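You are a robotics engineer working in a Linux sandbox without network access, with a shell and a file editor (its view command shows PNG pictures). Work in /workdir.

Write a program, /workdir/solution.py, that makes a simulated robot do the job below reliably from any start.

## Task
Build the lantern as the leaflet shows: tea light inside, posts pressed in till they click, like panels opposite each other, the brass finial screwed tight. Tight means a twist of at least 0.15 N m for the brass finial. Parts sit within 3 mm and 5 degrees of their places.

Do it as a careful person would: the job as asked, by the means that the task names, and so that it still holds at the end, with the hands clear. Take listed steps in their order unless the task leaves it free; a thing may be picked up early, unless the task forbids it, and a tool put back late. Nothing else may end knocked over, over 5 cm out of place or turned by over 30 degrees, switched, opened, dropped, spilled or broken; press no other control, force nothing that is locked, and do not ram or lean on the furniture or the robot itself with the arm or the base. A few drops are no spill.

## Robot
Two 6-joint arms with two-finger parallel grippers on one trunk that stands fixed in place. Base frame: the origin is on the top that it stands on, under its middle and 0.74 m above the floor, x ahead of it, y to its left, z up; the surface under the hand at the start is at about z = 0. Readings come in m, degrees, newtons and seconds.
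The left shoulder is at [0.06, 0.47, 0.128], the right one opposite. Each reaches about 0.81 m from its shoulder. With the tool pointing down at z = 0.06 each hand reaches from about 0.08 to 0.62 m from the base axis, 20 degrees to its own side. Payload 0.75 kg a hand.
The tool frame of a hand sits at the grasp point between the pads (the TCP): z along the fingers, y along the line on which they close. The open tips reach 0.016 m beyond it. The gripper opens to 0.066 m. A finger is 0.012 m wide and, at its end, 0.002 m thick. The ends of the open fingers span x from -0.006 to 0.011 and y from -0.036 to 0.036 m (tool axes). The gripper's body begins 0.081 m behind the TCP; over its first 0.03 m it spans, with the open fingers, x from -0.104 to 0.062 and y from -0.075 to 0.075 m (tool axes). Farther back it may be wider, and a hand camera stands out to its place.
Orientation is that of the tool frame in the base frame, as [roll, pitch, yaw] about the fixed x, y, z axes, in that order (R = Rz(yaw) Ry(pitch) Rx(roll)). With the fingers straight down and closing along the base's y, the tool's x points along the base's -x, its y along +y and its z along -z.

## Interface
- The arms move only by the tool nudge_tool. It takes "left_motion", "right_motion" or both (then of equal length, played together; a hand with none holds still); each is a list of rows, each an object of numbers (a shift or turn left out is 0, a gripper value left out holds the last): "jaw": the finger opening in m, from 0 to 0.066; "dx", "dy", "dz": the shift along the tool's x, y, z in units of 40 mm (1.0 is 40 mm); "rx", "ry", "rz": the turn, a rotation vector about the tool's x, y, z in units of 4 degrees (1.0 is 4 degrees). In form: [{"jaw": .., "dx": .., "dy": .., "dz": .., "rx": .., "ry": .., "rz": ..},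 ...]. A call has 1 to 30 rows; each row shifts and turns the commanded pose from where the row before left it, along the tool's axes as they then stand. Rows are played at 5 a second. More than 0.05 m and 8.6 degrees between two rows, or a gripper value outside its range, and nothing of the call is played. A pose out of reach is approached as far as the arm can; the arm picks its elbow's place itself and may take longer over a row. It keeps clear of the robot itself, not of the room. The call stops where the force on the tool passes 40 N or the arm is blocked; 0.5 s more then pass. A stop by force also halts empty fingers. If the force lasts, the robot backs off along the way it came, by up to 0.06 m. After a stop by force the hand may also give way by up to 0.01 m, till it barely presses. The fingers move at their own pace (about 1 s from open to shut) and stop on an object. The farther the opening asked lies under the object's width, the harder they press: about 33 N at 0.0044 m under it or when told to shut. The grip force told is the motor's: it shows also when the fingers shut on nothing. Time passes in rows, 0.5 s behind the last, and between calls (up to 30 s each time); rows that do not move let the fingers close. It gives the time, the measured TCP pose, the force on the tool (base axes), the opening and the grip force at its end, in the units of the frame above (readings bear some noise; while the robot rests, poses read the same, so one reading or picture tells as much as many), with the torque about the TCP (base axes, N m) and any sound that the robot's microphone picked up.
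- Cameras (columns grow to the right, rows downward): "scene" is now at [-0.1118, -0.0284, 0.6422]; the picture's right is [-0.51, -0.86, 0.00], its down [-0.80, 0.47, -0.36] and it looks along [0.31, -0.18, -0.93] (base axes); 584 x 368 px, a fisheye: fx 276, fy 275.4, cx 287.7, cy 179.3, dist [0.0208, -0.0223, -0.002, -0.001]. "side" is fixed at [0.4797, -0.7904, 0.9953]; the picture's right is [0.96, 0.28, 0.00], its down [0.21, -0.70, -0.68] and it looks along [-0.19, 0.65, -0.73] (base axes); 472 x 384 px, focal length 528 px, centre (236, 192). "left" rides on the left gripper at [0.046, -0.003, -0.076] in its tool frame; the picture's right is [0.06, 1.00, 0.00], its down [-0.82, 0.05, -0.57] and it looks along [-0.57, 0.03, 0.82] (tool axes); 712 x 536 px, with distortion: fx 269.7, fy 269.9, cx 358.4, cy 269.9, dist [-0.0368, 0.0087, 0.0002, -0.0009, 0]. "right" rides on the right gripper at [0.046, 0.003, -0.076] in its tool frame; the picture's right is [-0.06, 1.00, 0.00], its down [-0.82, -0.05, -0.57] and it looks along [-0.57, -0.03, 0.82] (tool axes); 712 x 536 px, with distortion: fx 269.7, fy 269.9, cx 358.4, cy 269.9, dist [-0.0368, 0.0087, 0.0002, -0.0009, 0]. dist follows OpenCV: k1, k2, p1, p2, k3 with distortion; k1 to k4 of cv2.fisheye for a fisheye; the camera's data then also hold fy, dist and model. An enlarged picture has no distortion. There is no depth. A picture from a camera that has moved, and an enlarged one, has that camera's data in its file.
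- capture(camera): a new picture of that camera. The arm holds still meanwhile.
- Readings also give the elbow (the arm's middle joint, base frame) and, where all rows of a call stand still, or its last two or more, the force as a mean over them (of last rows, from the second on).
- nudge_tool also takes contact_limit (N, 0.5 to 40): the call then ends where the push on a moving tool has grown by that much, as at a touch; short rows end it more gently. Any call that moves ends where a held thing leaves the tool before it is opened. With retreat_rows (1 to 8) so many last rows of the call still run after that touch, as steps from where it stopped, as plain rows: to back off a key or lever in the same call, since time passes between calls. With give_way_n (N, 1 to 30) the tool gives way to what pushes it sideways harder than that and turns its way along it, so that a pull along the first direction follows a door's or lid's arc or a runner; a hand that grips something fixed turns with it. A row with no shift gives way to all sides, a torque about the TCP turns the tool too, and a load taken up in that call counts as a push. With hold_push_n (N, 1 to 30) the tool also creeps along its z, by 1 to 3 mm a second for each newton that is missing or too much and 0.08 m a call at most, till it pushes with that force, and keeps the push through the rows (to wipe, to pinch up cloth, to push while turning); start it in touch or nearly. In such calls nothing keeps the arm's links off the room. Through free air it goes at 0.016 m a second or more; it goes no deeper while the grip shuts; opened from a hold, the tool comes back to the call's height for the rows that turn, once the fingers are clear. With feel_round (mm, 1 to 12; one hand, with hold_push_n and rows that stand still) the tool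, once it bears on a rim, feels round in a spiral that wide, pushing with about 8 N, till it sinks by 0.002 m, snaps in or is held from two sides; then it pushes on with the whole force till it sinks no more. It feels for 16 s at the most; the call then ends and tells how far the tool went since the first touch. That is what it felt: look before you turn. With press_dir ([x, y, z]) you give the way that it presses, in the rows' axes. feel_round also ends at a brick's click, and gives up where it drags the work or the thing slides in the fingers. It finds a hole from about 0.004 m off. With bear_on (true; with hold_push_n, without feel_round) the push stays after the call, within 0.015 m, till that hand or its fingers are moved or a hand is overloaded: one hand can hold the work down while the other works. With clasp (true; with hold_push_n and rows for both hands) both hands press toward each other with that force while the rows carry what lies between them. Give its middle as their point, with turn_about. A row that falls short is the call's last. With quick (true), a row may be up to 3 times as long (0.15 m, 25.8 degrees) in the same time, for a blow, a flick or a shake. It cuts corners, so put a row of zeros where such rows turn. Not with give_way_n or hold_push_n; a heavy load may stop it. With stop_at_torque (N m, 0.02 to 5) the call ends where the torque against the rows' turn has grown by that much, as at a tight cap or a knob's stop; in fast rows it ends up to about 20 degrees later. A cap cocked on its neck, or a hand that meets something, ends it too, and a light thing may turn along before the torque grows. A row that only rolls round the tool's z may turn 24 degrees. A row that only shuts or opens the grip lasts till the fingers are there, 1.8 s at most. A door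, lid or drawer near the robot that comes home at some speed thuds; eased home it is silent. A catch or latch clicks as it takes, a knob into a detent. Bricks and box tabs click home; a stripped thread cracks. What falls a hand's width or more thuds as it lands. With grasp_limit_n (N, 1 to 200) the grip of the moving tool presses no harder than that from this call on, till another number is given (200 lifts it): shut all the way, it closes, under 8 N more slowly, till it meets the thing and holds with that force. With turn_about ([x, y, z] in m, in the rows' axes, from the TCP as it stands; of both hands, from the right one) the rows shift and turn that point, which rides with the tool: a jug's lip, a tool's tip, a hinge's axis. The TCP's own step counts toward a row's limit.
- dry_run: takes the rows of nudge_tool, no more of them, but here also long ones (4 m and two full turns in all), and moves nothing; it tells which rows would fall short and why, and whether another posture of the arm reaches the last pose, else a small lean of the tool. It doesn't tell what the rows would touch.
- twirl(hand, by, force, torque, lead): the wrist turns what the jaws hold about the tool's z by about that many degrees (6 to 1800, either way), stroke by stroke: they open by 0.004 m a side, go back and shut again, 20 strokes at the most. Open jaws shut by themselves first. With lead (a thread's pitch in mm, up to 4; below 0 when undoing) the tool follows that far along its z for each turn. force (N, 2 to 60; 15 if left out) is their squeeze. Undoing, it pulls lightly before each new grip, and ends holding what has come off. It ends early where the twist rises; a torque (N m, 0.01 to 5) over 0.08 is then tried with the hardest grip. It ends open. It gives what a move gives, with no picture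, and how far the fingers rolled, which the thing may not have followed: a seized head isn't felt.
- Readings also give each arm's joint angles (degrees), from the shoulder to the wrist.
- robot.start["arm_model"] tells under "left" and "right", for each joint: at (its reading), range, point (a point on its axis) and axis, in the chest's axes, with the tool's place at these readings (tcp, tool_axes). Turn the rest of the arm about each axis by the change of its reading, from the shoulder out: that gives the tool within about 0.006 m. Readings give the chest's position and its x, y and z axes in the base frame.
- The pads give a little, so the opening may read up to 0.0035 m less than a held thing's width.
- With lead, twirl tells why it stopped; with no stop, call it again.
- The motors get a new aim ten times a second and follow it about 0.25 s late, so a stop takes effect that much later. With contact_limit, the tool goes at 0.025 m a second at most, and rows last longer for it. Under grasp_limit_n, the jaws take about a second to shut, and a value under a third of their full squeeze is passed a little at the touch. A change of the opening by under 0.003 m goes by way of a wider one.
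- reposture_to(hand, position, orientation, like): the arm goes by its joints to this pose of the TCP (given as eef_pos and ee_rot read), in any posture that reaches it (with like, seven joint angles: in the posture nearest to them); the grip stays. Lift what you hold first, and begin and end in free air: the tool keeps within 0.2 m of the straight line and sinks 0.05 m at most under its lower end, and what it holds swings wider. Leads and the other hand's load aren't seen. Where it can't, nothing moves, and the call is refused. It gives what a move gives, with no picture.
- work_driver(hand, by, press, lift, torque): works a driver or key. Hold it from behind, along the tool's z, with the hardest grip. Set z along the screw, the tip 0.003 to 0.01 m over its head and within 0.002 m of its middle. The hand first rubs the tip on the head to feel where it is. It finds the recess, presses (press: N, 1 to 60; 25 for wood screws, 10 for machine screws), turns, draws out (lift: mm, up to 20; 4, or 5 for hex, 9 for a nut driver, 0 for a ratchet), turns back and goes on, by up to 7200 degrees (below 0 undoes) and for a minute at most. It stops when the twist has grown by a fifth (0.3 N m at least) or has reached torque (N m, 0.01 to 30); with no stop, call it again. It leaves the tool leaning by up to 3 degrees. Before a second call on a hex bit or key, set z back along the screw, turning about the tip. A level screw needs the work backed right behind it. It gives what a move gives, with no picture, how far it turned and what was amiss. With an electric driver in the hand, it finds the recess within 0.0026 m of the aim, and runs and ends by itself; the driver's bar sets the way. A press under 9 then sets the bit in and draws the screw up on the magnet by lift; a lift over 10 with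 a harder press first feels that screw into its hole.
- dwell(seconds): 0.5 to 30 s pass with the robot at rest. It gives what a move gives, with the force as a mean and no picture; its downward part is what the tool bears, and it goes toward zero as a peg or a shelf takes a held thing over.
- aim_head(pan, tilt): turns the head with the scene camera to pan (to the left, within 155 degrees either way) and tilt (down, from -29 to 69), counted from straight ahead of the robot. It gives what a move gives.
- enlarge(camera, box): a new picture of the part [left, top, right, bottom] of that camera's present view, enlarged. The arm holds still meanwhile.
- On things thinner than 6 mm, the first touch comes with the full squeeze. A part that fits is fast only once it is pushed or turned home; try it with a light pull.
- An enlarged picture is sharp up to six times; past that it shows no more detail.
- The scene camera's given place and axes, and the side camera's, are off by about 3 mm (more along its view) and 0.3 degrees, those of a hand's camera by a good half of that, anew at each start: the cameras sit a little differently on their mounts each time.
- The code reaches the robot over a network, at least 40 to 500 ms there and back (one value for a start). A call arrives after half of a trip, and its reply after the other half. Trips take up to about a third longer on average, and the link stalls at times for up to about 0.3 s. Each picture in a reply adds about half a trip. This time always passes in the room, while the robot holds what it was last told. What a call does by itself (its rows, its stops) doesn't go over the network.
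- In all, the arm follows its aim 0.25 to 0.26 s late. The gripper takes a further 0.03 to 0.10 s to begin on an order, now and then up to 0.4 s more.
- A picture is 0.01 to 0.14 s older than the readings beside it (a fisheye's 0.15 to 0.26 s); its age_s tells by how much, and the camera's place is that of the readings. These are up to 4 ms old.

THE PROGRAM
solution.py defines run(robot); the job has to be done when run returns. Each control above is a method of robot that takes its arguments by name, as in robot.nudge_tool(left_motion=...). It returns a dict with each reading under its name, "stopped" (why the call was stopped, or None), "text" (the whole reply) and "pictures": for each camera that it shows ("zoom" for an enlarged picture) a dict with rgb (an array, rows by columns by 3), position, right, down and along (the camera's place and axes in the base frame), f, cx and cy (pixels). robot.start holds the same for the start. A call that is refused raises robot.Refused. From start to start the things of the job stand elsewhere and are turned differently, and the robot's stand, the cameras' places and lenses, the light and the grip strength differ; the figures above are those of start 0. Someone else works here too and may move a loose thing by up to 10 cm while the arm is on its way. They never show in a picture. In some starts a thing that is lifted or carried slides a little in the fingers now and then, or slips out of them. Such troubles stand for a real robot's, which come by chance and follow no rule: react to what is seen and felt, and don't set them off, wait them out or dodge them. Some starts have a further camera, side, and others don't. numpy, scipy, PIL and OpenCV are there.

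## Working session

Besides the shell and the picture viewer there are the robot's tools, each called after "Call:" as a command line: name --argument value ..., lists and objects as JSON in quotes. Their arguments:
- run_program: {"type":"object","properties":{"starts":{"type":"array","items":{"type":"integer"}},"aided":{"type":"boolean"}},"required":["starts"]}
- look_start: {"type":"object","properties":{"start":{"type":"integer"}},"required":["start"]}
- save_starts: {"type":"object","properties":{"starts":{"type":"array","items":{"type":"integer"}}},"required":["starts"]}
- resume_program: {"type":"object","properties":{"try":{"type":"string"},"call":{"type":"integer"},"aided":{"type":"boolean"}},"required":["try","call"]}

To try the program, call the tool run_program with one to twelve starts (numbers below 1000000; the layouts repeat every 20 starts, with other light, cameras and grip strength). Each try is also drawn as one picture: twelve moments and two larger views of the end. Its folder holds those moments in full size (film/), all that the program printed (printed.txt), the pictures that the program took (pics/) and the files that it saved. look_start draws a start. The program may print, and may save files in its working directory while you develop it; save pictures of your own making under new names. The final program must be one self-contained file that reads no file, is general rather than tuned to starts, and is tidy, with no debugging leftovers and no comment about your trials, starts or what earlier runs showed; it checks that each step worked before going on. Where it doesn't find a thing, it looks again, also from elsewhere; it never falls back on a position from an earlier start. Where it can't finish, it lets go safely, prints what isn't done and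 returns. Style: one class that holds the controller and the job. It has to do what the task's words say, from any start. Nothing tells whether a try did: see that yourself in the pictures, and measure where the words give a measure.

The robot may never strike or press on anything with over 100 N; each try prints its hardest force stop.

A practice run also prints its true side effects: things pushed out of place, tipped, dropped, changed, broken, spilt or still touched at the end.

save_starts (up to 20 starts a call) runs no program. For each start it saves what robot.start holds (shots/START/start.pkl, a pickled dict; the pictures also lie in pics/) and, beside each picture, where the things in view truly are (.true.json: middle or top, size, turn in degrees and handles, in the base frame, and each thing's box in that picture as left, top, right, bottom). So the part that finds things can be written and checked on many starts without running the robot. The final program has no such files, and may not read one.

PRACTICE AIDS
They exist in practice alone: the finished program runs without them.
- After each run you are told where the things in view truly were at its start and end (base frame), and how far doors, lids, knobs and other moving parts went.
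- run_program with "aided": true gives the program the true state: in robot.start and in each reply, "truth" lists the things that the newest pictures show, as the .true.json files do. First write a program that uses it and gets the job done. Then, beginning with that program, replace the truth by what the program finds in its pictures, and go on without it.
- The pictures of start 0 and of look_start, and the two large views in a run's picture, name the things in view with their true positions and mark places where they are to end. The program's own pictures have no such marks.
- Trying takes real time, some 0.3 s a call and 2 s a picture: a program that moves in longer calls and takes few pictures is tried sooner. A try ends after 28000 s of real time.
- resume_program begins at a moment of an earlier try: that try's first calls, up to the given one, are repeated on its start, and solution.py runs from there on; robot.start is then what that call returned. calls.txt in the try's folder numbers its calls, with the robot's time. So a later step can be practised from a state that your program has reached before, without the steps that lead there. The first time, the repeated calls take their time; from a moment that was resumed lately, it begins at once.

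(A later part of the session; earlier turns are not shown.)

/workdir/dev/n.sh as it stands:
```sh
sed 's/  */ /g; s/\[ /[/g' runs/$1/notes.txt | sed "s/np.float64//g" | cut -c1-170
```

```bash
cd /workdir; sh dev/n.sh 031_start234 | grep -vE "near|fit (tea|black|finial|base)" | awk 'NR>12' | cut -c1-140 | head -60; tail -5 runs/031_start234/notes.txt; sh dev/n.sh 031_start224 | grep -B5 -A2 "MISHAP"; sh dev/n.sh 031_start237 | grep -B5 -A2 "MISHAP"
```

```text
[22 52s] SEARCH finial 8 [162.9 -252.9 9. 0.1 0.1 -0.7] 0.33 1.0 112 True
[24 78s] SEARCH finial 9 [162.7 -252.7 9.1 -0. 0.1 -2.2] 0.31 0.99 233 True
[25 78s] fit roof [122.1 223.1 9.4 -0. 0.3 3.1] d [-0.2 -0.1 -0. -0. -0. 0.1] 0.41 0.98 409 
[25 78s] fit copper step [-184.2 -185.1 -0.2 0.2 -0. 57.1] d [-0.5 0.4 -0. -0. 0. 0. ] 0.44 0.11 128 **
[28 89s] SEARCH copper step 2
[30 96s] SEARCH copper step 3 [-184. -185.1 -0.2 0.2 -0.1 56.9] 0.42 0.53 236 True
[30 96s] PLAN roof left [121.1 223.1 37.9 -180. 14.6 -177. ] 0.1
[33 108s] fit roof [122.4 223.1 8.8 -0.1 0.2 3. ] d [0.1 -0. -0.6 -0.1 -0.2 -0. ] 0.32 0.97 297 
[36 114s] gripped [1.4 0.6 0.4 -0.1 -0.1 0.1] 0.0552
[40 123s] fit roof [0.6 0.4 51.2 0.9 0.2 -90.1] d [-0.7 0.2 -0. 0. -0. -0.1] 0.29 0.85 483 
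[40 123s] fit roof [0.6 0.4 51.2 0.9 0.2 -90.1] d [-0.7 0.2 -0. 0. -0. -0.1] 0.29 0.85 483 
[40 123s] fit roof [0.6 0.4 51.2 0.9 0.2 -90.1] d [-0.7 0.2 -0. 0. -0. -0.1] 0.29 0.85 483 
[42 129s] TRY roof 0.008 [1.2 0.4 9.4 0. -0.4 -0.2] [-0.5 0. 4. -0.1 -0. -0.3] [1.5, -0.3, 2.4] IN
[43 131s] down [-1. 0.2 0.1 -0.2 -0. -0.4] [1.0, -1.9, 4.3]
[48 135s] fit roof [-1.4 0.7 31. 0.1 -0. -0.3] d [1.6 0.3 -0.1 0.1 0.2 -0.6] 0.28 0.85 746 
[48 135s] fit roof [-1.4 0.7 31.1 0.1 0. -0.3] d [1.6 0.4 -5. 0.1 0.2 -0.6] 0.28 0.85 745 
[48 135s] fit roof [-1.4 0.7 31.1 0.1 0. -0.3] d [1.5 0.4 -8. 0.1 0.2 -0.6] 0.28 0.85 745 
[48 135s] SEATED roof [1.5 0.4 0. 0.1 0.2 -0.6] True
[48 135s] checkpoint 3
[49 135s] fit copper step [-184.3 -185. -0.2 0.2 -0.1 57. ] d [-0.3 0.2 -0. 0. 0. 0.1] 0.45 0.11 128 **
[52 144s] SEARCH copper step 2
[54 150s] SEARCH copper step 3 [-184. -185.1 -0.2 0.2 -0.1 56.9] 0.43 0.53 236 True
[54 150s] PLAN copper step left [-183.2 -184. 20.3 -179.8 14.9 57. ] 0.4
[58 168s] fit copper step [-183.3 -184.7 -0.5 0.2 -0.7 57.1] d [0.7 0.4 -0.3 0.5 -0.4 0.2] 0.47 0.14 108 **
[59 168s] fit copper step [-183.3 -184.7 -0.5 0.3 -0.7 57.2] d [0.7 0.4 -0.3 0.6 -0.3 0.2] 0.47 0.27 153 **
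[63 178s] SEARCH copper step 2
[65 185s] SEARCH copper step 3 [-184. -185.1 -0.2 0.2 -0.1 57. ] 0.43 0.53 236 True
[65 185s] MISHAP the copper step has moved
[66 185s] fit copper step [-184.1 -185.1 -0.2 0.2 -0.1 57. ] d [-0.1 0.1 -0. 0. 0. 0. ] 0.46 0.77 128 
[66 185s] PLAN copper step left [-183.2 -184. 20.4 -179.8 14.9 57.1] 0.4
[70 202s] fit copper step [-183.3 -184.6 -0.5 0.2 -0.7 57.1] d [0.7 0.6 -0.3 0.5 -0.4 0.1] 0.47 0.16 108 **
[71 202s] fit copper step [-183.3 -184.6 -0.5 0.2 -0.7 57.1] d [0.7 0.5 -0.4 0.6 -0.4 0.1] 0.48 0.26 147 **
[75 212s] SEARCH copper step 2
[77 219s] SEARCH copper step 3 [-184. -185.1 -0.2 0.2 -0.1 57. ] 0.43 0.53 236 True
[77 219s] MISHAP the copper step has moved
[78 219s] fit copper step [-184.1 -185. -0.2 0.2 -0.1 57. ] d [-0.1 0.1 -0. 0. 0. 0. ] 0.46 0.74 128 
[78 219s] PLAN copper step left [-183.2 -184.1 20.4 -179.8 14.9 57. ] 0.4
[82 237s] fit copper step [-183.5 -184.7 -0.5 0.2 -0.7 57.1] d [0.5 0.5 -0.3 0.5 -0.4 0.2] 0.47 0.16 109 **
[83 237s] fit copper step [-183.5 -184.6 -0.4 0.2 -0.7 57.2] d [0.5 0.5 -0.2 0.5 -0.3 0.3] 0.46 0.27 154 **
[87 247s] SEARCH copper step 2
[89 254s] SEARCH copper step 3 [-184. -185.2 -0.2 0.2 -0.1 57. ] 0.42 0.53 236 True
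[89 254s] MISHAP the copper step has moved
[90 254s] fit copper step [-184.1 -185.1 -0.2 0.2 -0.1 57. ] d [-0.2 0.1 -0. 0. 0. 0. ] 0.46 0.75 128 
[90 254s] PLAN copper step left [-183.2 -184.1 20.4 -179.8 14.9 57. ] 0.4
[94 272s] fit copper step [-183.4 -184.6 -0.5 0.2 -0.8 57.1] d [0.6 0.5 -0.3 0.6 -0.4 0.2] 0.47 0.13 113 **
[95 272s] fit copper step [-183.4 -184.6 -0.4 0.2 -0.8 57.2] d [0.6 0.6 -0.3 0.6 -0.3 0.3] 0.46 0.28 153 **
[99 282s] SEARCH copper step 2
[101 289s] SEARCH copper step 3 [-184. -185.1 -0.2 0.2 -0.1 57. ] 0.42 0.53 236 True
[101 289s] MISHAP the copper step has moved
[102 289s] fit copper step [-184.1 -185. -0.2 0.2 -0.1 57. ] d [-0.1 0.1 -0. 0. 0. 0. ] 0.46 0.74 128 
[102 289s] PLAN copper step left [-183.2 -184. 20.4 -179.8 14.9 57. ] 0.4
[106 307s] fit copper step [-183.3 -184.7 -0.4 0.2 -0.7 57.2] d [0.7 0.4 -0.3 0.5 -0.4 0.2] 0.47 0.15 114 **
[107 307s] fit copper step [-183.3 -184.7 -0.4 0.2 -0.7 57.2] d [0.7 0.4 -0.2 0.5 -0.3 0.2] 0.47 0.27 155 **
[111 317s] SEARCH copper step 2
[113 324s] SEARCH copper step 3 [-184. -185.1 -0.2 0.2 -0.1 57. ] 0.43 0.53 236 True
[113 324s] MISHAP the copper step has moved
[114 324s] fit copper step [-184.1 -185.1 -0.2 0.2 -0.1 57.1] d [-0.1 0.1 -0. 0. 0. 0. ] 0.46 0.76 128 
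[114 324s] PLAN copper step left [-183.2 -184. 20.4 -179.8 14.9 57.1] 0.4
[118 342s] fit copper step [-183.5 -184.8 -0.4 0.2 -0.7 57.1] d [0.5 0.3 -0.2 0.5 -0.4 0.1] 0.47 0.13 116 **
[119 342s] fit copper step [-183.5 -184.7 -0.3 0.3 -0.7 57.1] d [0.5 0.4 -0.2 0.5 -0.3 0.1] 0.46 0.28 167 **
                          ~~~~~~~~~^^^^^^^^^^^^
  File "solution.py", line 1758, in persist
    raise Unfinished(str(mishap)) from mishap
<run_path>.Unfinished: the copper step has moved

[23 46s] fit finial [-136. 146.5 0.1 -0.1 -0.2 3. ] d [0.1 0.1 0. -0. 0. 0. ] 0.37 0.95 173 
[23 46s] PLAN roof left [121. 223. 38.1 180. 14.7 -177. ] 0.1
[25 73s] fit roof [127.4 225. 9.8 0.4 -0.2 0.8] d [5.2 1.9 0.2 0.3 -0.5 -2.3] 0.07 0.72 302 **
[26 73s] fit roof [125.8 224.6 9.7 -0.2 0.5 3.6] d [3.5 1.5 0.1 -0.2 0.2 0.5] 0.06 0.78 637 **
[29 78s] SEARCH roof 2 [95.8 194.8 9. 0.2 -0.3 2. ] 0.35 0.95 337 True
[29 78s] MISHAP the roof has moved
[30 78s] fit roof [95.6 194.6 9. 0.2 -0.3 2.1] d [-0.2 -0.2 -0. 0. 0. 0.1] 0.37 0.98 333 
[30 78s] fit tea light [115.5 85.8 8.9 0.1 0. -3.4] d [-0. 0.1 -0. -0. -0. 0. ] 0.34 0.86 139 
[43 107s] PLAN copper step left [8.5 107.7 28.1 179.5 -15.2 117.7] 0.9
[45 114s] fit copper step [7.4 110.6 8.6 0.2 -0.4 27.7] d [0.4 -0.1 0. 0. 0. 0.1] 0.03 0.0 96 **
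[46 114s] fit copper step [7.2 111.5 8.6 0.2 -0.4 27.9] d [0.1 0.7 -0. -0. -0. 0.4] 0.04 0.0 193 **
[49 121s] SEARCH copper step 2 [66.3 143.7 9. 0. -0.1 24. ] 0.46 1.0 154 True
[51 127s] SEARCH copper step 3 [66.2 143.3 8.9 0.1 -0.2 24. ] 0.45 0.91 228 True
[51 127s] MISHAP the copper step has moved
[52 127s] fit tea light [-97.2 150.1 9. 0.3 -0.1 -2. ] d [0. 0.1 -0. -0. -0. -0. ] 0.42 0.85 145 
[52 127s] fit copper step [66. 143.5 8.9 0.1 -0.2 24. ] d [-0.2 0.2 -0. -0. -0. -0. ] 0.42 1.0 131 
```

```bash
cd /workdir; ls; wc src/*.py dev/*.py | tail -40; cat src/a_geom.py
```

```text
__pycache__
dev
out
pics
runs
shots
solution.py
src
start0
     5     37    492 dev/k18.py
    28    115   1738 dev/k19.py
    52    166   3168 dev/k2.py
    25     92   1733 dev/k20.py
    10     32    383 dev/k3.py
    24     79   1551 dev/k4.py
    14     41    833 dev/k5.py
    10     44    606 dev/k6.py
    19     97   1318 dev/k7.py
    18     78   1000 dev/k8.py
    27     98   1576 dev/k9.py
    17     41    935 dev/kin.py
    20     73    984 dev/lay.py
     9     42    920 dev/lg.py
    91    205   5209 dev/loc.py
    17     56    779 dev/m1.py
    29     93   1700 dev/m2.py
    30     91   1951 dev/m3.py
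    11     30   1350 dev/m4.py
    21     80   1539 dev/m5.py
    14     61   1119 dev/m6.py
    13     58   1062 dev/m7.py
     2      4     88 dev/main.py
    59    191   3882 dev/meas.py
    59    263   4188 dev/mock.py
    15     46    994 dev/ov.py
    34    135   1966 dev/p1.py
    14     46   1134 dev/pre.py
     5     11    253 dev/r1.py
    14     36    712 dev/t1.py
    15     52   1378 dev/t2.py
    15     50   1061 dev/t3.py
    11     41    755 dev/t4.py
    14     70    973 dev/truth.py
    10     48    643 dev/tw.py
    10     45    722 dev/tw2.py
    32    147   2046 dev/xi.py
    40    138   2230 dev/xlib.py
    15     53    898 dev/xs.py
  3457  17022 201959 total
"""Builds the art deco lantern of the leaflet with two arms.

All places are kept in the board's frame: its origin lies on the table under the middle of the
lantern, its axes run along the grid that is printed on the mat.  That grid tells where each camera
truly is, and so also how the arms' readings err.  Parts are found by fitting the edges of their
known shapes to the pictures.  Lengths are in metres and angles in degrees, unless said otherwise.
"""
from collections import Counter
from types import SimpleNamespace

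import cv2
import numpy as np
from scipy.spatial.transform import Rotation

MM = 0.001
DEG = np.pi / 180
UP = np.array([0.0, 0.0, 1.0])
HANDS = ("left", "right")
CORNERS = ((1, -1), (-1, -1), (1, 1), (-1, 1))


# ---------------------------------------------------------------------------- poses

def pose(at=(0, 0, 0), turn=(0, 0, 0)):
    """The pose with this origin, turned by this rotation vector."""
    result = np.eye(4)
    result[:3, :3] = cv2.Rodrigues(np.array(turn, float) * DEG)[0]
    result[:3, 3] = at
    return result


def inverse(frame):
    result = np.eye(4)
    result[:3, :3] = frame[:3, :3].T
    result[:3, 3] = -frame[:3, 3] @ frame[:3, :3]
    return result


def carry(frame, points):
    """Points given in a frame, in the axes in which the frame is given."""
    return np.asarray(points) @ frame[:3, :3].T + frame[:3, 3]


def gap(start, end):
    """Shift and turn (radians) from one pose to another, along the outer axes."""
    turn = Rotation.from_matrix(end[:3, :3] @ start[:3, :3].T).as_rotvec()
    return np.r_[end[:3, 3] - start[:3, 3], turn]


def moved(frame, step):
    """The pose after a step as gap() gives it."""
    result = pose(turn=np.asarray(step[3:]) / DEG) @ frame
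    result[:3, 3] = frame[:3, 3] + step[:3]
    return result


def raised(frame, height):
    return pose(UP * height) @ frame


def turned(frame, turns):
    """The frame turned about its own z in so many even steps."""
    return [frame @ pose(turn=(0, 0, yaw)) for yaw in np.arange(turns) * 360 / turns]


def yaw_of(frame):
    return np.arctan2(frame[1, 0] - frame[0, 1], frame[0, 0] + frame[1, 1]) / DEG


def lean_of(frame):
    return np.arccos(np.clip(frame[2, 2], -1, 1)) / DEG


def unit(vectors):
    return vectors / (np.linalg.norm(vectors, axis=-1, keepdims=True) + 1e-12)


# ---------------------------------------------------------------------------- shapes, drawn in mm

def ring(z, width, sides=4, at=(0, 0), depth=None):
    angles = (np.arange(sides) + 0.5) * 2 * np.pi / sides
    radius = 0.5 / np.cos(np.pi / sides)
    return np.c_[at[0] + width * radius * np.cos(angles),
                 at[1] + (depth or width) * radius * np.sin(angles), np.full(sides, z)] * MM


def loft(low, high):
    """The convex solid between two rings.  Its edges hold both ends and both faces' normals."""
    def ahead(points):
        return np.roll(points, -1, 0)
    sides = unit(np.cross(ahead(low) - low, high - low))
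    top = np.tile(unit(np.cross(high[1] - high[0], high[2] - high[1])), (len(low), 1))
    normals = np.r_[sides, top[:1], -top[:1]]
    corners = np.r_[low, high]
    edges = np.r_[np.stack([low, ahead(low), sides, -top], 1), np.stack([high, ahead(high), sides, top], 1),
                  np.stack([low, high, sides, np.roll(sides, 1, 0)], 1)]
    return SimpleNamespace(corners=corners, edges=edges,
                           planes=np.c_[normals, -(corners @ normals.T).max(0)])


def prism(low, high, width, sides=4, at=(0, 0), top=None):
    return loft(ring(low, width, sides, at), ring(high, top or width, sides, at))


def lathe(sides, *profile):
    """Solids stacked along a profile of heights and widths; where two meet flush, they share one edge."""
    solids = [prism(low, high, width, sides, top=top) for (low, width), (high, top) in zip(profile, profile[1:]) if high > low]
    for below, above in list(zip(solids, solids[1:]))[::-1]:
        if np.allclose(below.corners[sides:], above.corners[:sides]):
            below.edges[sides:2 * sides, 3] = above.edges[:sides, 2]
            above.edges = above.edges[sides:]
    return solids


def block(xs, ys, zs):
    return loft(*[ring(z, xs[1] - xs[0], 4, (np.mean(xs), np.mean(ys)), ys[1] - ys[0]) for z in zs])


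def marks(points, normal=UP, closed=True):
    """Lines that show on a face, such as the rim of a hole."""
    normals = np.tile(normal, (len(points), 1))
    return np.stack([points, np.roll(points, -1, 0), normals, normals], 1)[:None if closed else -1]


def along_edges(edges, spacing):
    """Evenly spread points on edges, and the edge of each."""
    counts = np.maximum(np.linalg.norm(edges[:, 1] - edges[:, 0], axis=1) / spacing, 1).astype(int)
    shares = np.concatenate([(np.arange(count) + 0.5) / count for count in counts])
    edges = np.repeat(edges, counts, 0)
    return edges[:, 0] + shares[:, None] * (edges[:, 1] - edges[:, 0]), edges


def shape(solids, lines=(), spacing=2, colour=None, lies=(), **facts):
    """A thing made of convex solids: points on its edges and in its body for the cameras, and a skin for clearances."""
    outline = np.concatenate([solid.edges for solid in solids])
    points, edges = along_edges(np.concatenate([outline, *lines]), spacing * MM)
    corners = np.concatenate([solid.corners for solid in solids])
    skin = np.r_[corners, along_edges(outline, 0.011)[0]]
    skin = skin[np.unique(np.round(skin / 0.004), axis=0, return_index=True)[1]]
    main = solids[0].corners
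    body = np.random.default_rng(0).dirichlet(np.full(len(main), 2 / len(main)), 30) @ main
    return SimpleNamespace(solids=solids, points=points, tangents=unit(edges[:, 1] - edges[:, 0]), faces=edges[:, 2:],
                           corners=corners, skin=skin, body=np.r_[body, 2 * main.mean(0) - body], middle=main.mean(0),
                           colour=colour, lies=lies, **facts)


def joined(form, other, seat):
    """A shape with another one fixed to it."""
    added = dict(points=carry(seat, other.points), corners=carry(seat, other.corners), skin=carry(seat, other.skin),
                 tangents=other.tangents @ seat[:3, :3].T, faces=other.faces @ seat[:3, :3].T)
    return SimpleNamespace(**{**vars(form), "solids": form.solids + placed(other.solids, seat),
                              **{key: np.concatenate([getattr(form, key), more]) for key, more in added.items()}})


def placed(solids, frame):
    back = inverse(frame)
    return [SimpleNamespace(corners=carry(frame, solid.corners), planes=solid.planes @ back) for solid in solids]


def distances(points, solids):
    """How far each point lies outside each solid (below zero inside it)."""
    planes = np.concatenate([solid.planes for solid in solids])
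    starts = np.cumsum([0] + [len(solid.planes) for solid in solids[:-1]])
    return np.maximum.reduceat(points @ planes[:, :3].T + planes[:, 3], starts, 1)


def in_sight(points, eye, solids):
    """Which points no solid hides from the eye."""
    result, ways = np.ones(len(points), bool), unit(points - eye)
    for solid in solids:
        middle = solid.corners.mean(0)
        size, far = np.linalg.norm(solid.corners - middle, axis=1).max(), np.linalg.norm(middle - eye)
        chosen = np.flatnonzero(result & (far <= size or ways @ (middle - eye) > np.sqrt(far ** 2 - size ** 2)))
        if len(chosen):
            here = solid.planes[:, :3] @ points[chosen].T + solid.planes[:, 3:] + 0.15 * MM
            slope = solid.planes[:, :3] @ eye[:, None] + solid.planes[:, 3:] - here
            cross = -here / np.where(abs(slope) < 1e-9, 1e-9, slope)
            result[chosen] = (cross * (slope < 0)).max(0).clip(0) >= np.where(slope < 0, 1, cross).min(0).clip(None, 1)
    return result


def groove_lines():
    lines = []
    for yaw in (0, 90, 180, 270):
        side = pose(turn=(0, 0, yaw))
        lines += [marks(carry(side, np.array([[8, y, 10], [8, y, 116]]) * MM), side[:3, 0], False) for y in (-2, 2)]
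    return lines


def finger(opening, side):
    """The two solids of one finger in the tool's frame."""
    inner = opening / MM / 2
    rings = [ring(z, width, 4, (x, side * (inner + near + thick / 2)), thick) for z, width, x, near, thick in
             ((-80, 60, 0, 6, 24), (-35, 41, 0, 3, 22), (16, 12, 2, 0, 3))]
    return [loft(rings[0], rings[1]), loft(rings[1], rings[2])]


# ---------------------------------------------------------------------------- the kit and the robot

MAT = 9 * MM
PITCH = np.array([0.00998, 0.01])
GRID_START = np.array([0.0001, 0.005])
SOCKET = 48
SOCKETS = [(x * SOCKET, y * SOCKET) for x, y in CORNERS]

LOW_TILTS = (15, 30, 0, 42, -15, -30, 7, 22, 36, -7, -22)

# width: between the fingers; turns: how many ways round it looks the same; grips: the fingers' tilt and the height of
# their tips on it (mm), best first; lift: how far it is raised from where it stands; rims: how high above its seat it
# may catch on something on the way down; force: what presses it home (N)
PANEL = shape([block((-43.5, 43.5), (-1.5, 1.5), (0, 104))], spacing=3, width=0.003, turns=2,
              grips=[(10, 58), (20, 70), (0, 48), (30, 78), (-10, 58), (40, 84), (-20, 70), (50, 86), (-30, 78), (-42, 84)],
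              lift=0.032, rims=[0.114, 0.106], force=5)
SHAPES = {
    "base": shape([prism(0, 11.7, 135.6), prism(11.7, 22.2, 124)],
                  [marks(ring(22.2, 40.2, 24))] + [marks(ring(22.2, 16.8, 4, at)) for at in SOCKETS], 3, "black", turns=4),
    "tea light": shape([prism(0, 23.8, 37.7, 24), prism(23.8, 40, 9, 8, top=3)], [marks(ring(23.8, 30, 24))], 2, "white",
                       width=0.038, turns=24, lies=(90, 140), grips=[(tilt, 15) for tilt in LOW_TILTS], lift=0.02, rims=[0.010], force=4),
    "post": shape([prism(0, 116, 16), prism(116, 121, 6.2, 12), prism(121, 124, 6.2, 12, top=2.5)], groove_lines(), 3, "black",
                  width=0.016, turns=4, lies=(90,), grips=[(tilt, height) for height in (48, 66) for tilt in (30, 20, 40, 8, -15, -30)],
                  lift=0.032, rims=[0.010], force=15),
    "tree panel": PANEL,
    "sunburst panel": PANEL,
    "roof": shape([prism(0, 8.1, 124), prism(8.1, 22, 55.6), prism(22, 45, 7.7), prism(45, 57, 5.8, 12)],
                  [marks(ring(8.1, 7.5, 12, at)) for at in SOCKETS], 3, "black",
                  width=0.056, turns=4, grips=[(tilt, 11) for tilt in LOW_TILTS], lift=0.02, rims=[0.008], force=6),
    "copper step": shape([prism(0, 12, 41.7)], [marks(ring(12, 9))], 2, "copper", width=0.042, turns=4,
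                         grips=[(tilt, 3) for tilt in LOW_TILTS], lift=0.02, rims=[0.035, 0.023], force=4),
    "black step": shape([prism(0, 12, 27.8)], [marks(ring(12, 9))], 1.5, "black", width=0.028, turns=4,
                        grips=[(tilt, 3) for tilt in LOW_TILTS], lift=0.02, rims=[0.023, 0.011], force=4),
    "finial": shape(lathe(12, (0, 23), (14, 23), (16, 14.8), (20.5, 14.8), (22, 8.5), (27, 8.5), (36, 1.2)), (), 1.5, "brass",
                    width=0.023, turns=24, lies=(116, 90),
                    grips=[(tilt, 3) for tilt in sorted(LOW_TILTS, key=abs)], lift=0.02, rims=[0.011], force=4),
}

# The leaflet's steps, each with the seat of its part in the frame of the base
STEPS = [(kind, pose(np.array(at) * MM, (0, 0, yaw))) for kind, at, yaw in (
    ("tea light", (0, 0, 12), 0), *[("post", (x, y, 12), 0) for x, y in SOCKETS],
    ("tree panel", (0, SOCKET, 22), 0), ("tree panel", (0, -SOCKET, 22), 0),
    ("sunburst panel", (SOCKET, 0, 22), 90), ("sunburst panel", (-SOCKET, 0, 22), 90),
    ("roof", (0, 0, 128), 0), ("copper step", (0, 0, 150), 0), ("black step", (0, 0, 162), 0), ("finial", (0, 0, 174), 0))]

BOARD = block((-100, 200), (-295, 295), (0, 9))
BOARD_SIDES = block((-100, 200), (-295, 295), (-900, 900))
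HOLDER = block((-72, 27), (149, 246), (9, 29))
RACK = block((-72, 114), (-259, -151), (9, 29))
TABLE = block((-900, 900), (-900, 900), (-50, 0))
LEAFLET = loft(ring(0, 215, 4, (318, 8), 450), ring(270, 110, 4, (370, 8), 450))
TRAYS = [block((3, 265), sorted((side * 317, side * 520)), (0, 55)) for side in (1, -1)]
SHIRTS = [loft(ring(55, 220, 4, (135, y), 170), ring(125, 110, 4, (135, y), 80)) for y in (420, -420)]
WALLS = [block((-900, 900), (655, 700), (0, 900)), block((450, 500), (-900, 900), (0, 900))]
SURROUNDINGS = [LEAFLET] + TRAYS + SHIRTS + WALLS

PAD = np.array([0.001, 0.0, 0.009])
LENS = block((40, 61), (-9, 9), (-90, -70))
PALM = [block((-32, 31), (-76, 76), (-104, -80)), block((-33, 28), (-26, 26), (-215, -104)),
        block((-104, -33), (-28, 28), (-136, -92))]
FINGER_SKIN = np.minimum(shape(finger(0, 1)).skin, [1, 1, 0.014])
PALM_SKIN = shape(PALM + [LENS]).skin
MAST = [prism(0, 30, 124, 8), prism(30, 135, 64, 8), loft(ring(135, 64, 8), ring(420, 64, 8, (-105, 0)))]
PEDESTAL = [prism(0, 170, 204, 8), block((-230, 0), (-75, 75), (0, 90))]

LYING = 45

POST_HOLES = [pose((x * MM, y * MM, MAT)) for x in (5, -50) for y in (225, 170)]
PANEL_SLOTS = [pose((x * MM, -0.205, MAT), (0, 0, 90)) for x in (-57, -5, 47, 99)]
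LOOSE = ("roof", "tea light", "copper step", "black step", "finial")
VANTAGES = ((-90, 0, 0, 0.15, 0.22), (-20, -15, 0.08, 0.17, 0.21), (-110, 25, 0.03, 0.12, 0.19),
            (-60, -15, 0.1, 0.08, 0.19), (-45, 0, 0.06, 0.1, 0.2), (-75, -15, 0.12, 0.12, 0.18))
LOOKOUTS = np.array([(0.16, -0.22, 0), (0.02, -0.28, 0), (0, 0.28, 0), (0.14, 0.2, 0), (0.14, 0, 0), (0, 0.11, 0), (0, -0.11, 0),
                     (-0.14, 0.22, 0), (-0.14, -0.22, 0), (-0.12, 0, 0)])


def level_grid(half_x, half_y, cell, height):
    return np.stack(np.meshgrid(np.arange(-half_x, half_x, cell), np.arange(-half_y, half_y, cell), [height],
                                indexing="ij"), -1)[:, :, 0]


def floor_at(points, floors=(BOARD,)):
    """The height of the table, or of the highest of some level solids on it, under points."""
    flat, heights = np.reshape(points, (-1, 3)) * [1, 1, 0], [0]
    for solid in floors:
        top = solid.corners[:, 2].max()
        heights = np.maximum(heights, top * (distances(flat + UP * (top - 0.003), [solid])[:, 0] < 0))
    return heights.reshape(np.shape(points)[:-1])


def resting(form, spot, yaw, lean, spin=0, floors=(BOARD,)):
    """The pose of a shape that leans toward a bearing, with its body over a spot and its lowest point on the floor."""
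    frame = pose(turn=(0, 0, yaw)) @ pose(turn=(0, lean, 0)) @ pose(turn=(0, 0, spin))
    frame[:2, 3] = (spot - carry(frame, form.middle))[:2]
    points = carry(frame, form.points)
    frame[2, 3] = (floor_at(points, floors) - points[:, 2]).max()
    return frame
```

```bash
cd /workdir; cat src/b_vision.py
```

```text
# ---------------------------------------------------------------------------- pictures

def lens_pose(picture):
    result = pose(picture["position"])
    axes = np.array([picture["right"], picture["down"], picture["along"]]).T
    result[:3, :3] = Rotation.from_matrix(axes).as_matrix()
    return result


def raw_pixels(picture, local):
    """Where points in the camera's frame lie in its plain, distorted picture."""
    side = np.linalg.norm(local[:, :2], axis=1, keepdims=True) + 1e-9
    angle = np.arctan2(side, local[:, 2:])
    first, second = picture.get("dist", (0, 0))[:2]
    radius = angle if picture.get("model") == "fisheye" else np.tan(np.minimum(angle, 1.1))
    radius = radius * (1 + first * radius ** 2 + second * radius ** 4)
    return local[:, :2] / side * radius * picture["f"] + [picture["cx"], picture["cy"]]


def pixels(view, points):
    local = (points - view.lens[:3, 3]) @ view.lens[:3, :3]
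    return local[..., :2] / np.maximum(local[..., 2:], 1e-3) * view.f + view.centre


def rays(view, spots):
    flat = (spots - view.centre) / view.f
    return unit(np.concatenate([flat, np.ones_like(flat[..., :1])], -1))


def on_plane(lens, directions, height=MAT):
    """Where rays of the camera meet a level plane, and after what length."""
    directions = directions @ lens[:3, :3].T
    lengths = (height - lens[2, 3]) / np.minimum(directions[..., 2], -1e-3)
    return lens[:3, 3] + directions * lengths[..., None], lengths


def sample(image, spots):
    spots = spots.astype(np.float32)
    return cv2.remap(image, spots[..., 0], spots[..., 1], cv2.INTER_LINEAR, borderMode=cv2.BORDER_REPLICATE)


def within(view, spots, margin=3):
    return ((spots > margin) & (spots < np.array(view.rgb.shape[1::-1]) - 1 - margin)).all(-1)


def disc(size):
    return cv2.getStructuringElement(cv2.MORPH_ELLIPSE, (int(size) | 1,) * 2)


def bare_mat(points, eye, margin=0.0):
    """Which points of the mat's plane are mat that the board's own fittings leave in sight."""
    def inside(where, solid, extra):
        low, high = solid.corners.min(0)[:2], solid.corners.max(0)[:2]
        return ((where[..., :2] > low - extra) & (where[..., :2] < high + extra)).all(-1)
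    bare = inside(points, BOARD, -margin)
    for solid in (SHAPES["base"].solids[0], HOLDER, RACK):
        for share in (0, 0.018 / (eye[2] - MAT)):
            bare &= ~inside(points + (eye - points) * share, solid, margin)
    return bare


def grid_lines(view):
    """Rays to points on the mat's bright lines, which way each line runs, their weights, and rays to the mat."""
    height, width = view.rgb.shape[:2]
    logs = np.log(view.rgb.astype(np.float32) + 8)
    coarse = rays(view, np.stack(np.meshgrid(np.arange(2, width, 4), np.arange(2, height, 4)), -1))
    ground, lengths = on_plane(view.lens, coarse)
    smooth = cv2.GaussianBlur(logs, (0, 0), 1.5)
    green, light = smooth[..., 1] - smooth[..., 0], smooth[..., 1]
    likely = bare_mat(ground, view.lens[:3, 3], 0.005) & (light[2::4, 2::4] > np.log(60))
    if likely.sum() < 50:
        return None
    level = np.percentile(green[2::4, 2::4][likely], 70)
    usual = np.median(light[2::4, 2::4][likely & (green[2::4, 2::4] > level - 0.03)])
    blur = max(1.0, view.f * 0.01 / np.median(lengths[likely]) / 14)
    mat = ((green > level - 0.06) & (light > usual - 0.5)).astype(np.uint8)
    mat = cv2.morphologyEx(mat, cv2.MORPH_CLOSE, disc(3 * blur))
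    row, column = np.nonzero(cv2.erode(mat, disc(6 * blur)))
    grey = cv2.GaussianBlur(logs.mean(-1), (0, 0), blur)
    gx, gy, xx, yy, xy = [cv2.Sobel(grey, cv2.CV_32F, a, b)[row, column] / scale
                          for a, b, scale in ((1, 0, 8), (0, 1, 8), (2, 0, 4), (0, 2, 4), (1, 1, 4))]
    spread = np.hypot((xx - yy) / 2, xy)
    bend = (xx + yy) / 2 - spread
    angle = 0.5 * np.arctan2(-2 * xy, yy - xx)
    across = np.c_[np.cos(angle), np.sin(angle)]
    offset = across * (-(gx * across[:, 0] + gy * across[:, 1]) / np.minimum(bend, -1e-9))[:, None]
    crest = np.flatnonzero((bend * blur ** 2 < -0.006) & (abs(offset).max(1) < 0.55) & (spread > -0.3 * bend))
    if len(crest) < 200:
        return None
    crest = np.random.default_rng(0).permutation(crest)[:6000]
    spots = np.c_[column, row][crest] + offset[crest]
    directions = rays(view, spots)
    planes = unit(np.cross(directions, rays(view, spots + across[crest, ::-1] * [-1, 1]))) @ view.lens[:3, :3].T
    square = abs(planes[:, :2]).min(1) < 0.22
    weights = np.minimum(bend[crest] / np.median(bend[crest]), 2.0)
    plain = cv2.erode(mat, disc(3))[2::4, 2::4] > 0
    return SimpleNamespace(rays=directions[square], axes=abs(planes[square, :2]).argmax(1), weights=weights[square],
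                           blur=blur, mat=coarse[plain], colour=np.median(smooth[2::4, 2::4][plain], 0))


def off_grid(values, axes):
    return (values - GRID_START[axes] + PITCH[axes] / 2) % PITCH[axes] - PITCH[axes] / 2


def grow_grid(view, lines, patch, middle):
    """Fits the camera's pose to a patch of grid lines and then, as it gets surer, to all of them."""
    each, axes = np.arange(len(lines.axes)), lines.axes
    ground = on_plane(view.lens, lines.rays)[0]
    warps = np.stack(np.meshgrid(*[np.arange(-0.16, 0.161, 0.02)] * 2), -1).reshape(-1, 2)
    goal = np.zeros(len(axes))
    for axis in (0, 1):
        chosen = patch & (axes == axis)
        spans = (warps + np.eye(2)[axis]) @ (ground[chosen] - middle)[:, :2].T
        waves = np.exp(2j * np.pi * spans / PITCH[axis]) @ lines.weights[chosen]
        best = abs(waves).argmax()
        start = middle[axis] - off_grid(middle[axis] + np.angle(waves[best]) / 2 / np.pi * PITCH[axis], axis)
        goal[chosen] = start + spans[best]
    patch = patch & (abs(off_grid(goal, axes)) < 0.002)
    goal -= off_grid(goal, axes)
    lens, prior = view.lens, np.diag([0.02 ** -2] * 3 + [0.07 ** -2] * 3)
    certainty = prior
    for turn in range(14):
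        ground, lengths = on_plane(lens, lines.rays)
        reach = ground - lens[:3, 3]
        pull = np.eye(3)[axes]
        pull[:, 2] = -reach[each, axes] / np.minimum(reach[:, 2], -0.005)
        slopes = np.c_[pull, np.cross(reach, pull)]
        noise = np.linalg.norm(pull, axis=1) * lengths / view.f * lines.blur
        if turn < 3:
            errors = ground[each, axes] - goal
            weights = patch / (1 + (errors / 0.003) ** 2)
        else:
            errors = off_grid(ground[each, axes], axes)
            doubt = (slopes @ np.linalg.inv(certainty) * slopes).sum(1)
            weights = (doubt < MM ** 2) / (1 + errors ** 2 / ((0.6 * noise) ** 2 + doubt)) ** 2
        weights = weights * lines.weights / noise ** 2
        certainty = slopes.T @ (slopes * weights[:, None]) + prior
        lens = moved(lens, -np.linalg.solve(certainty, slopes.T @ (weights * errors) + prior @ gap(view.lens, lens)))
    return lens, np.linalg.inv(certainty), np.mean(abs(errors) < np.minimum(0.8 * noise, MM))


def locate(view, squares=0):
    """The camera's true pose and its covariance, from the mat's grid, and the mat's colour as it sees it.

    The pose in view.lens must be right to half a square, or to so many squares more; then the mat's outline decides.
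    """
    lines = grid_lines(view)
    if lines is None or len(lines.axes) < 150:
        return None
    ground, lengths = on_plane(view.lens, lines.rays)
    seeds = ground[::max(1, len(ground) // 60)]
    near = np.linalg.norm(ground - seeds[:, None], axis=2) < 0.025
    merits = np.minimum(*[near @ (lines.weights * (lines.axes == axis) * lengths) for axis in (0, 1)])
    for _ in range(4):
        best = merits.argmax()
        lens, covariance, agreeing = grow_grid(view, lines, near[best], seeds[best])
        if agreeing > 0.7:
            break
        merits = merits * (np.linalg.norm(seeds - seeds[best], axis=1) > 0.03)
    else:
        return None
    if squares:
        mat = on_plane(lens, lines.mat[::max(1, len(lines.mat) // 3000)])[0]
        steps = range(-squares, squares + 1)
        shifts = np.array([(x * PITCH[0], y * PITCH[1], 0) for x in steps for y in steps])
        lens[:3, 3] += shifts[np.argmax([bare_mat(mat + shift, lens[:3, 3] + shift).sum() for shift in shifts])]
    return SimpleNamespace(lens=lens, covariance=covariance, colour=lines.colour)


def edge_image(view):
    """The picture without the grid's thin lines, in tones whose steps weigh alike in light and shade."""
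    line = view.f * 0.0011 / max(view.lens[2, 3] * 1.2, 0.1) + 2.5
    tones = cv2.GaussianBlur(np.sqrt(view.rgb.astype(np.float32) + 4), (0, 0), 0.7)
    return cv2.morphologyEx(tones, cv2.MORPH_OPEN, disc(line))


def colour_masks(view, mat):
    """Where the picture has each of the kit's colours, judged against the mat's."""
    logs = np.log(cv2.GaussianBlur(view.rgb.astype(np.float32), (0, 0), 1) + 8) - mat
    light, red, yellow = logs.mean(-1), logs[..., 0] - logs[..., 1], logs[..., 1] - logs[..., 2]
    masks = {"white": (light > -0.45) & (abs(red - 0.125) < 0.055) & (abs(yellow - 0.015) < 0.06),
             "black": (light < -0.55) & (abs(red - 0.19) < 0.15) & (yellow < 0.35),
             "copper": (red > 0.45) & (yellow < 1.15 * red),
             "brass": (yellow > 0.33) & (yellow > 1.4 * red)}
    return {colour: mask.astype(np.float32) for colour, mask in masks.items()}


def shown(view, points):
    """Which of some points the picture shows."""
    result = within(view, pixels(view, points))
    result[result] = in_sight(points[result], view.lens[:3, 3], view.screens)
    return result


def share_of(colour, points, views):
    """How many of the points that the pictures show have a colour, as a share; a half if too few are shown."""
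    hits = np.concatenate([sample(view.colours[colour], pixels(view, points)[None])[0, shown(view, points)] for view in views])
    return hits.mean() if len(hits) >= 12 else 0.5


def likely_places(form, views, floors):
    """Spots, bearings and leans at which the shape would cover a patch of its colour, the likeliest first."""
    shapes = [(yaw, 0) for yaw in np.arange(0, 360 / form.turns, 15)]
    shapes += [(yaw, lean) for lean in form.lies for yaw in range(0, 360, 15)]
    cells = level_grid(0.28, 0.42, 0.004, 0.0)
    cells[..., 2] = floor_at(cells, floors) + min(0.55 * form.solids[0].corners[:, 2].max(), 0.014)
    votes, counts = np.zeros(cells.shape[:2]), 0.3
    for view in views:
        clear = cv2.erode(shown(view, cells).astype(np.float32), disc(3))
        votes, counts = votes + clear * (sample(view.colours[form.colour], pixels(view, cells)) - 0.4), counts + clear
    scores = []
    for yaw, lean in shapes:
        frame, fine = resting(form, np.zeros(3), yaw, lean), np.zeros((220, 220), np.uint8)
        for solid in form.solids:
            cv2.fillConvexPoly(fine, cv2.convexHull(np.int32(carry(frame, solid.corners)[:, 1::-1] / MM + 110.5)), 1)
        around = cv2.dilate(fine, disc(25)) - cv2.dilate(fine, disc(9))
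        inside, around = [cv2.resize(16.0 * mask / mask.sum(), (55, 55), interpolation=cv2.INTER_AREA) for mask in (fine, around)]
        scores.append(cv2.filter2D(votes / counts, -1, inside) - cv2.filter2D(votes.clip(0) / counts, -1, around))
    scores, places = np.array(scores), []
    while len(places) < 3 and scores.max() > 0.08:
        spot = cells[np.unravel_index(scores.argmax(), scores.shape)[1:]]
        near = np.linalg.norm((cells - spot)[..., :2], axis=-1) < 0.02 + np.ptp(form.corners, axis=0).max() / 2
        best = scores[:, near].max(1)
        upright = sum(lean == 0 for _, lean in shapes)
        order = [*np.argsort(-best[:upright])[:2], *upright + np.argsort(-best[upright:])[:6]]
        places.append([(cells[near][scores[each, near].argmax()], *shapes[each]) for each in order])
        scores[:, near] = 0
    return places


def edges_near(view, form, frame, spread):
    """For each edge point of a shape in sight: the picture's steps across it, and how the pose moves it."""
    eye = view.lens[:3, 3]
    local_eye = carry(inverse(frame), eye)
    facing = np.einsum("nkj,nj->nk", form.faces, unit(local_eye - form.points))
    crease = (form.faces[:, 0] * form.faces[:, 1]).sum(1)
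    drawn = (facing.max(1) > 0) & ((facing.min(1) < 0) | (crease < 0.6) | (crease > 0.9999))
    points = carry(frame, form.points)
    chosen = np.flatnonzero(drawn & within(view, pixels(view, points)))
    chosen = chosen[in_sight(form.points[chosen], local_eye, form.solids)]
    chosen = chosen[in_sight(points[chosen], eye, view.screens)]
    if len(chosen) < 8:
        return None
    points, outline = points[chosen], facing[chosen].min(1) < 0
    spots = pixels(view, points)
    along = unit(pixels(view, points + form.tangents[chosen] @ frame[:3, :3].T * 1e-4) - spots)
    across = along[:, ::-1] * [1, -1]
    pull = np.stack([((pixels(view, points + 1e-5 * axis) - spots) * across).sum(1) / 1e-5 for axis in np.eye(3)], 1)
    slopes = np.c_[pull, np.cross(points - frame[:3, 3], pull)]
    reach = int(np.clip(3 * np.linalg.norm(slopes @ spread, axis=1).max(), 5, 70))
    offsets = np.arange(-reach - 2, reach + 3)
    line = spots[:, None] + offsets[:, None] * across[:, None]
    profile = sum(sample(view.tones, line + shift * along[:, None]) for shift in (-2, 0, 2)) / 3
    steps = np.sqrt(((profile[:, 2:] - profile[:, :-2]) ** 2).mean(2))
    before, here, after = steps[:, :-2], steps[:, 1:-1], steps[:, 2:]
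    places = offsets[2:-2] + (before - after) / np.minimum(2 * (before + after - 2 * here), -1e-6)
    strengths = np.where(outline[:, None], here / (here + 1.5), 0.4 * here / (here + 0.4))
    outward = np.sign((pull * (form.faces[chosen].sum(1) @ frame[:3, :3].T)).sum(1))
    brighter = (profile[:, 3:-1] - profile[:, 1:-3]).sum(2) * outward[:, None] > 0
    if form.colour == "black":
        strengths = np.where(brighter | ~outline[:, None], strengths, np.minimum(strengths, 0.25))
    strengths = strengths * ((here >= before) & (here > after))
    best = np.argsort(-strengths / (1 + (offsets[2:-2] / reach) ** 2), 1)[:, :4]
    return slopes, np.take_along_axis(places, best, 1).clip(-99, 99), np.take_along_axis(strengths, best, 1)


def fit(form, guess, spread, views):
    """The pose near the guess at which the shape's edges lie on the pictures' edges.

    The columns of spread are the likely errors of the guess.  A random search that narrows down comes first and
    least squares end it.  The result holds the pose, how well the edges match (0 to 1) and the covariance.
    """
    random = np.random.default_rng(0)
    mean, root = np.zeros(6), np.eye(6)
    for stage in range(5):
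        frame, start = moved(guess, spread @ mean), mean
        found = [edges_near(view, form, frame, spread @ root) for view in views]
        found = [each for each in found if each]
        if not found:
            return SimpleNamespace(pose=guess, match=0.0, points=0, covariance=spread @ spread.T)
        slopes, places, strengths = [np.concatenate(column) for column in zip(*found)]
        slopes = slopes @ spread
        if stage < 3:
            some = random.permutation(len(slopes))[:300]
            for _ in range(3):
                trials = mean + random.standard_normal((300, 6)) @ root.T
                slack = 1.0 + 0.4 * np.linalg.norm(slopes[some] @ root, axis=1)
                misses = (((trials - start) @ slopes[some].T)[..., None] - places[some]) / slack[:, None]
                scores = (strengths[some] / (1 + misses ** 2)).max(2).mean(1) - 0.002 * (trials ** 2).sum(1)
                best = trials[np.argsort(-scores)[:20]]
                mean = best.mean(0)
                root = np.linalg.cholesky(0.85 * np.cov(best.T) + 0.15 * root @ root.T)
            continue
        for _ in range(4):
            misses = places - (slopes @ (mean - start))[:, None]
            votes = strengths / (1 + (misses / 1.2) ** 2) ** 2
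            nearest = votes.argmax(1)[:, None]
            weights = np.take_along_axis(votes * strengths, nearest, 1)[:, 0]
            certainty = slopes.T @ (slopes * weights[:, None]) * 0.5 + np.eye(6)
            pull = 0.5 * slopes.T @ (weights * np.take_along_axis(misses, nearest, 1)[:, 0]) - mean
            mean = mean + np.linalg.solve(certainty, pull)
        root = np.linalg.cholesky(np.linalg.inv(certainty))
    return SimpleNamespace(pose=moved(guess, spread @ mean), points=len(slopes),
                           match=(strengths / (1 + (misses / 1.5) ** 2)).max(1).mean(),
                           covariance=spread @ root @ root.T @ spread.T)


def doubt(shifts, turns, axes=np.eye(4), about=(0, 0, 0)):
    """A spread for fit(): errors in mm and degrees along some axes, turning about a point beside the origin."""
    spread = np.zeros((6, 6))
    spread[:3, :3] = axes[:3, :3] * np.array(shifts) * MM
    spread[3:, 3:] = axes[:3, :3] * np.array(turns) * DEG
    spread[:3, 3:] = np.cross(about, spread[3:, 3:].T).T
    return spread
```

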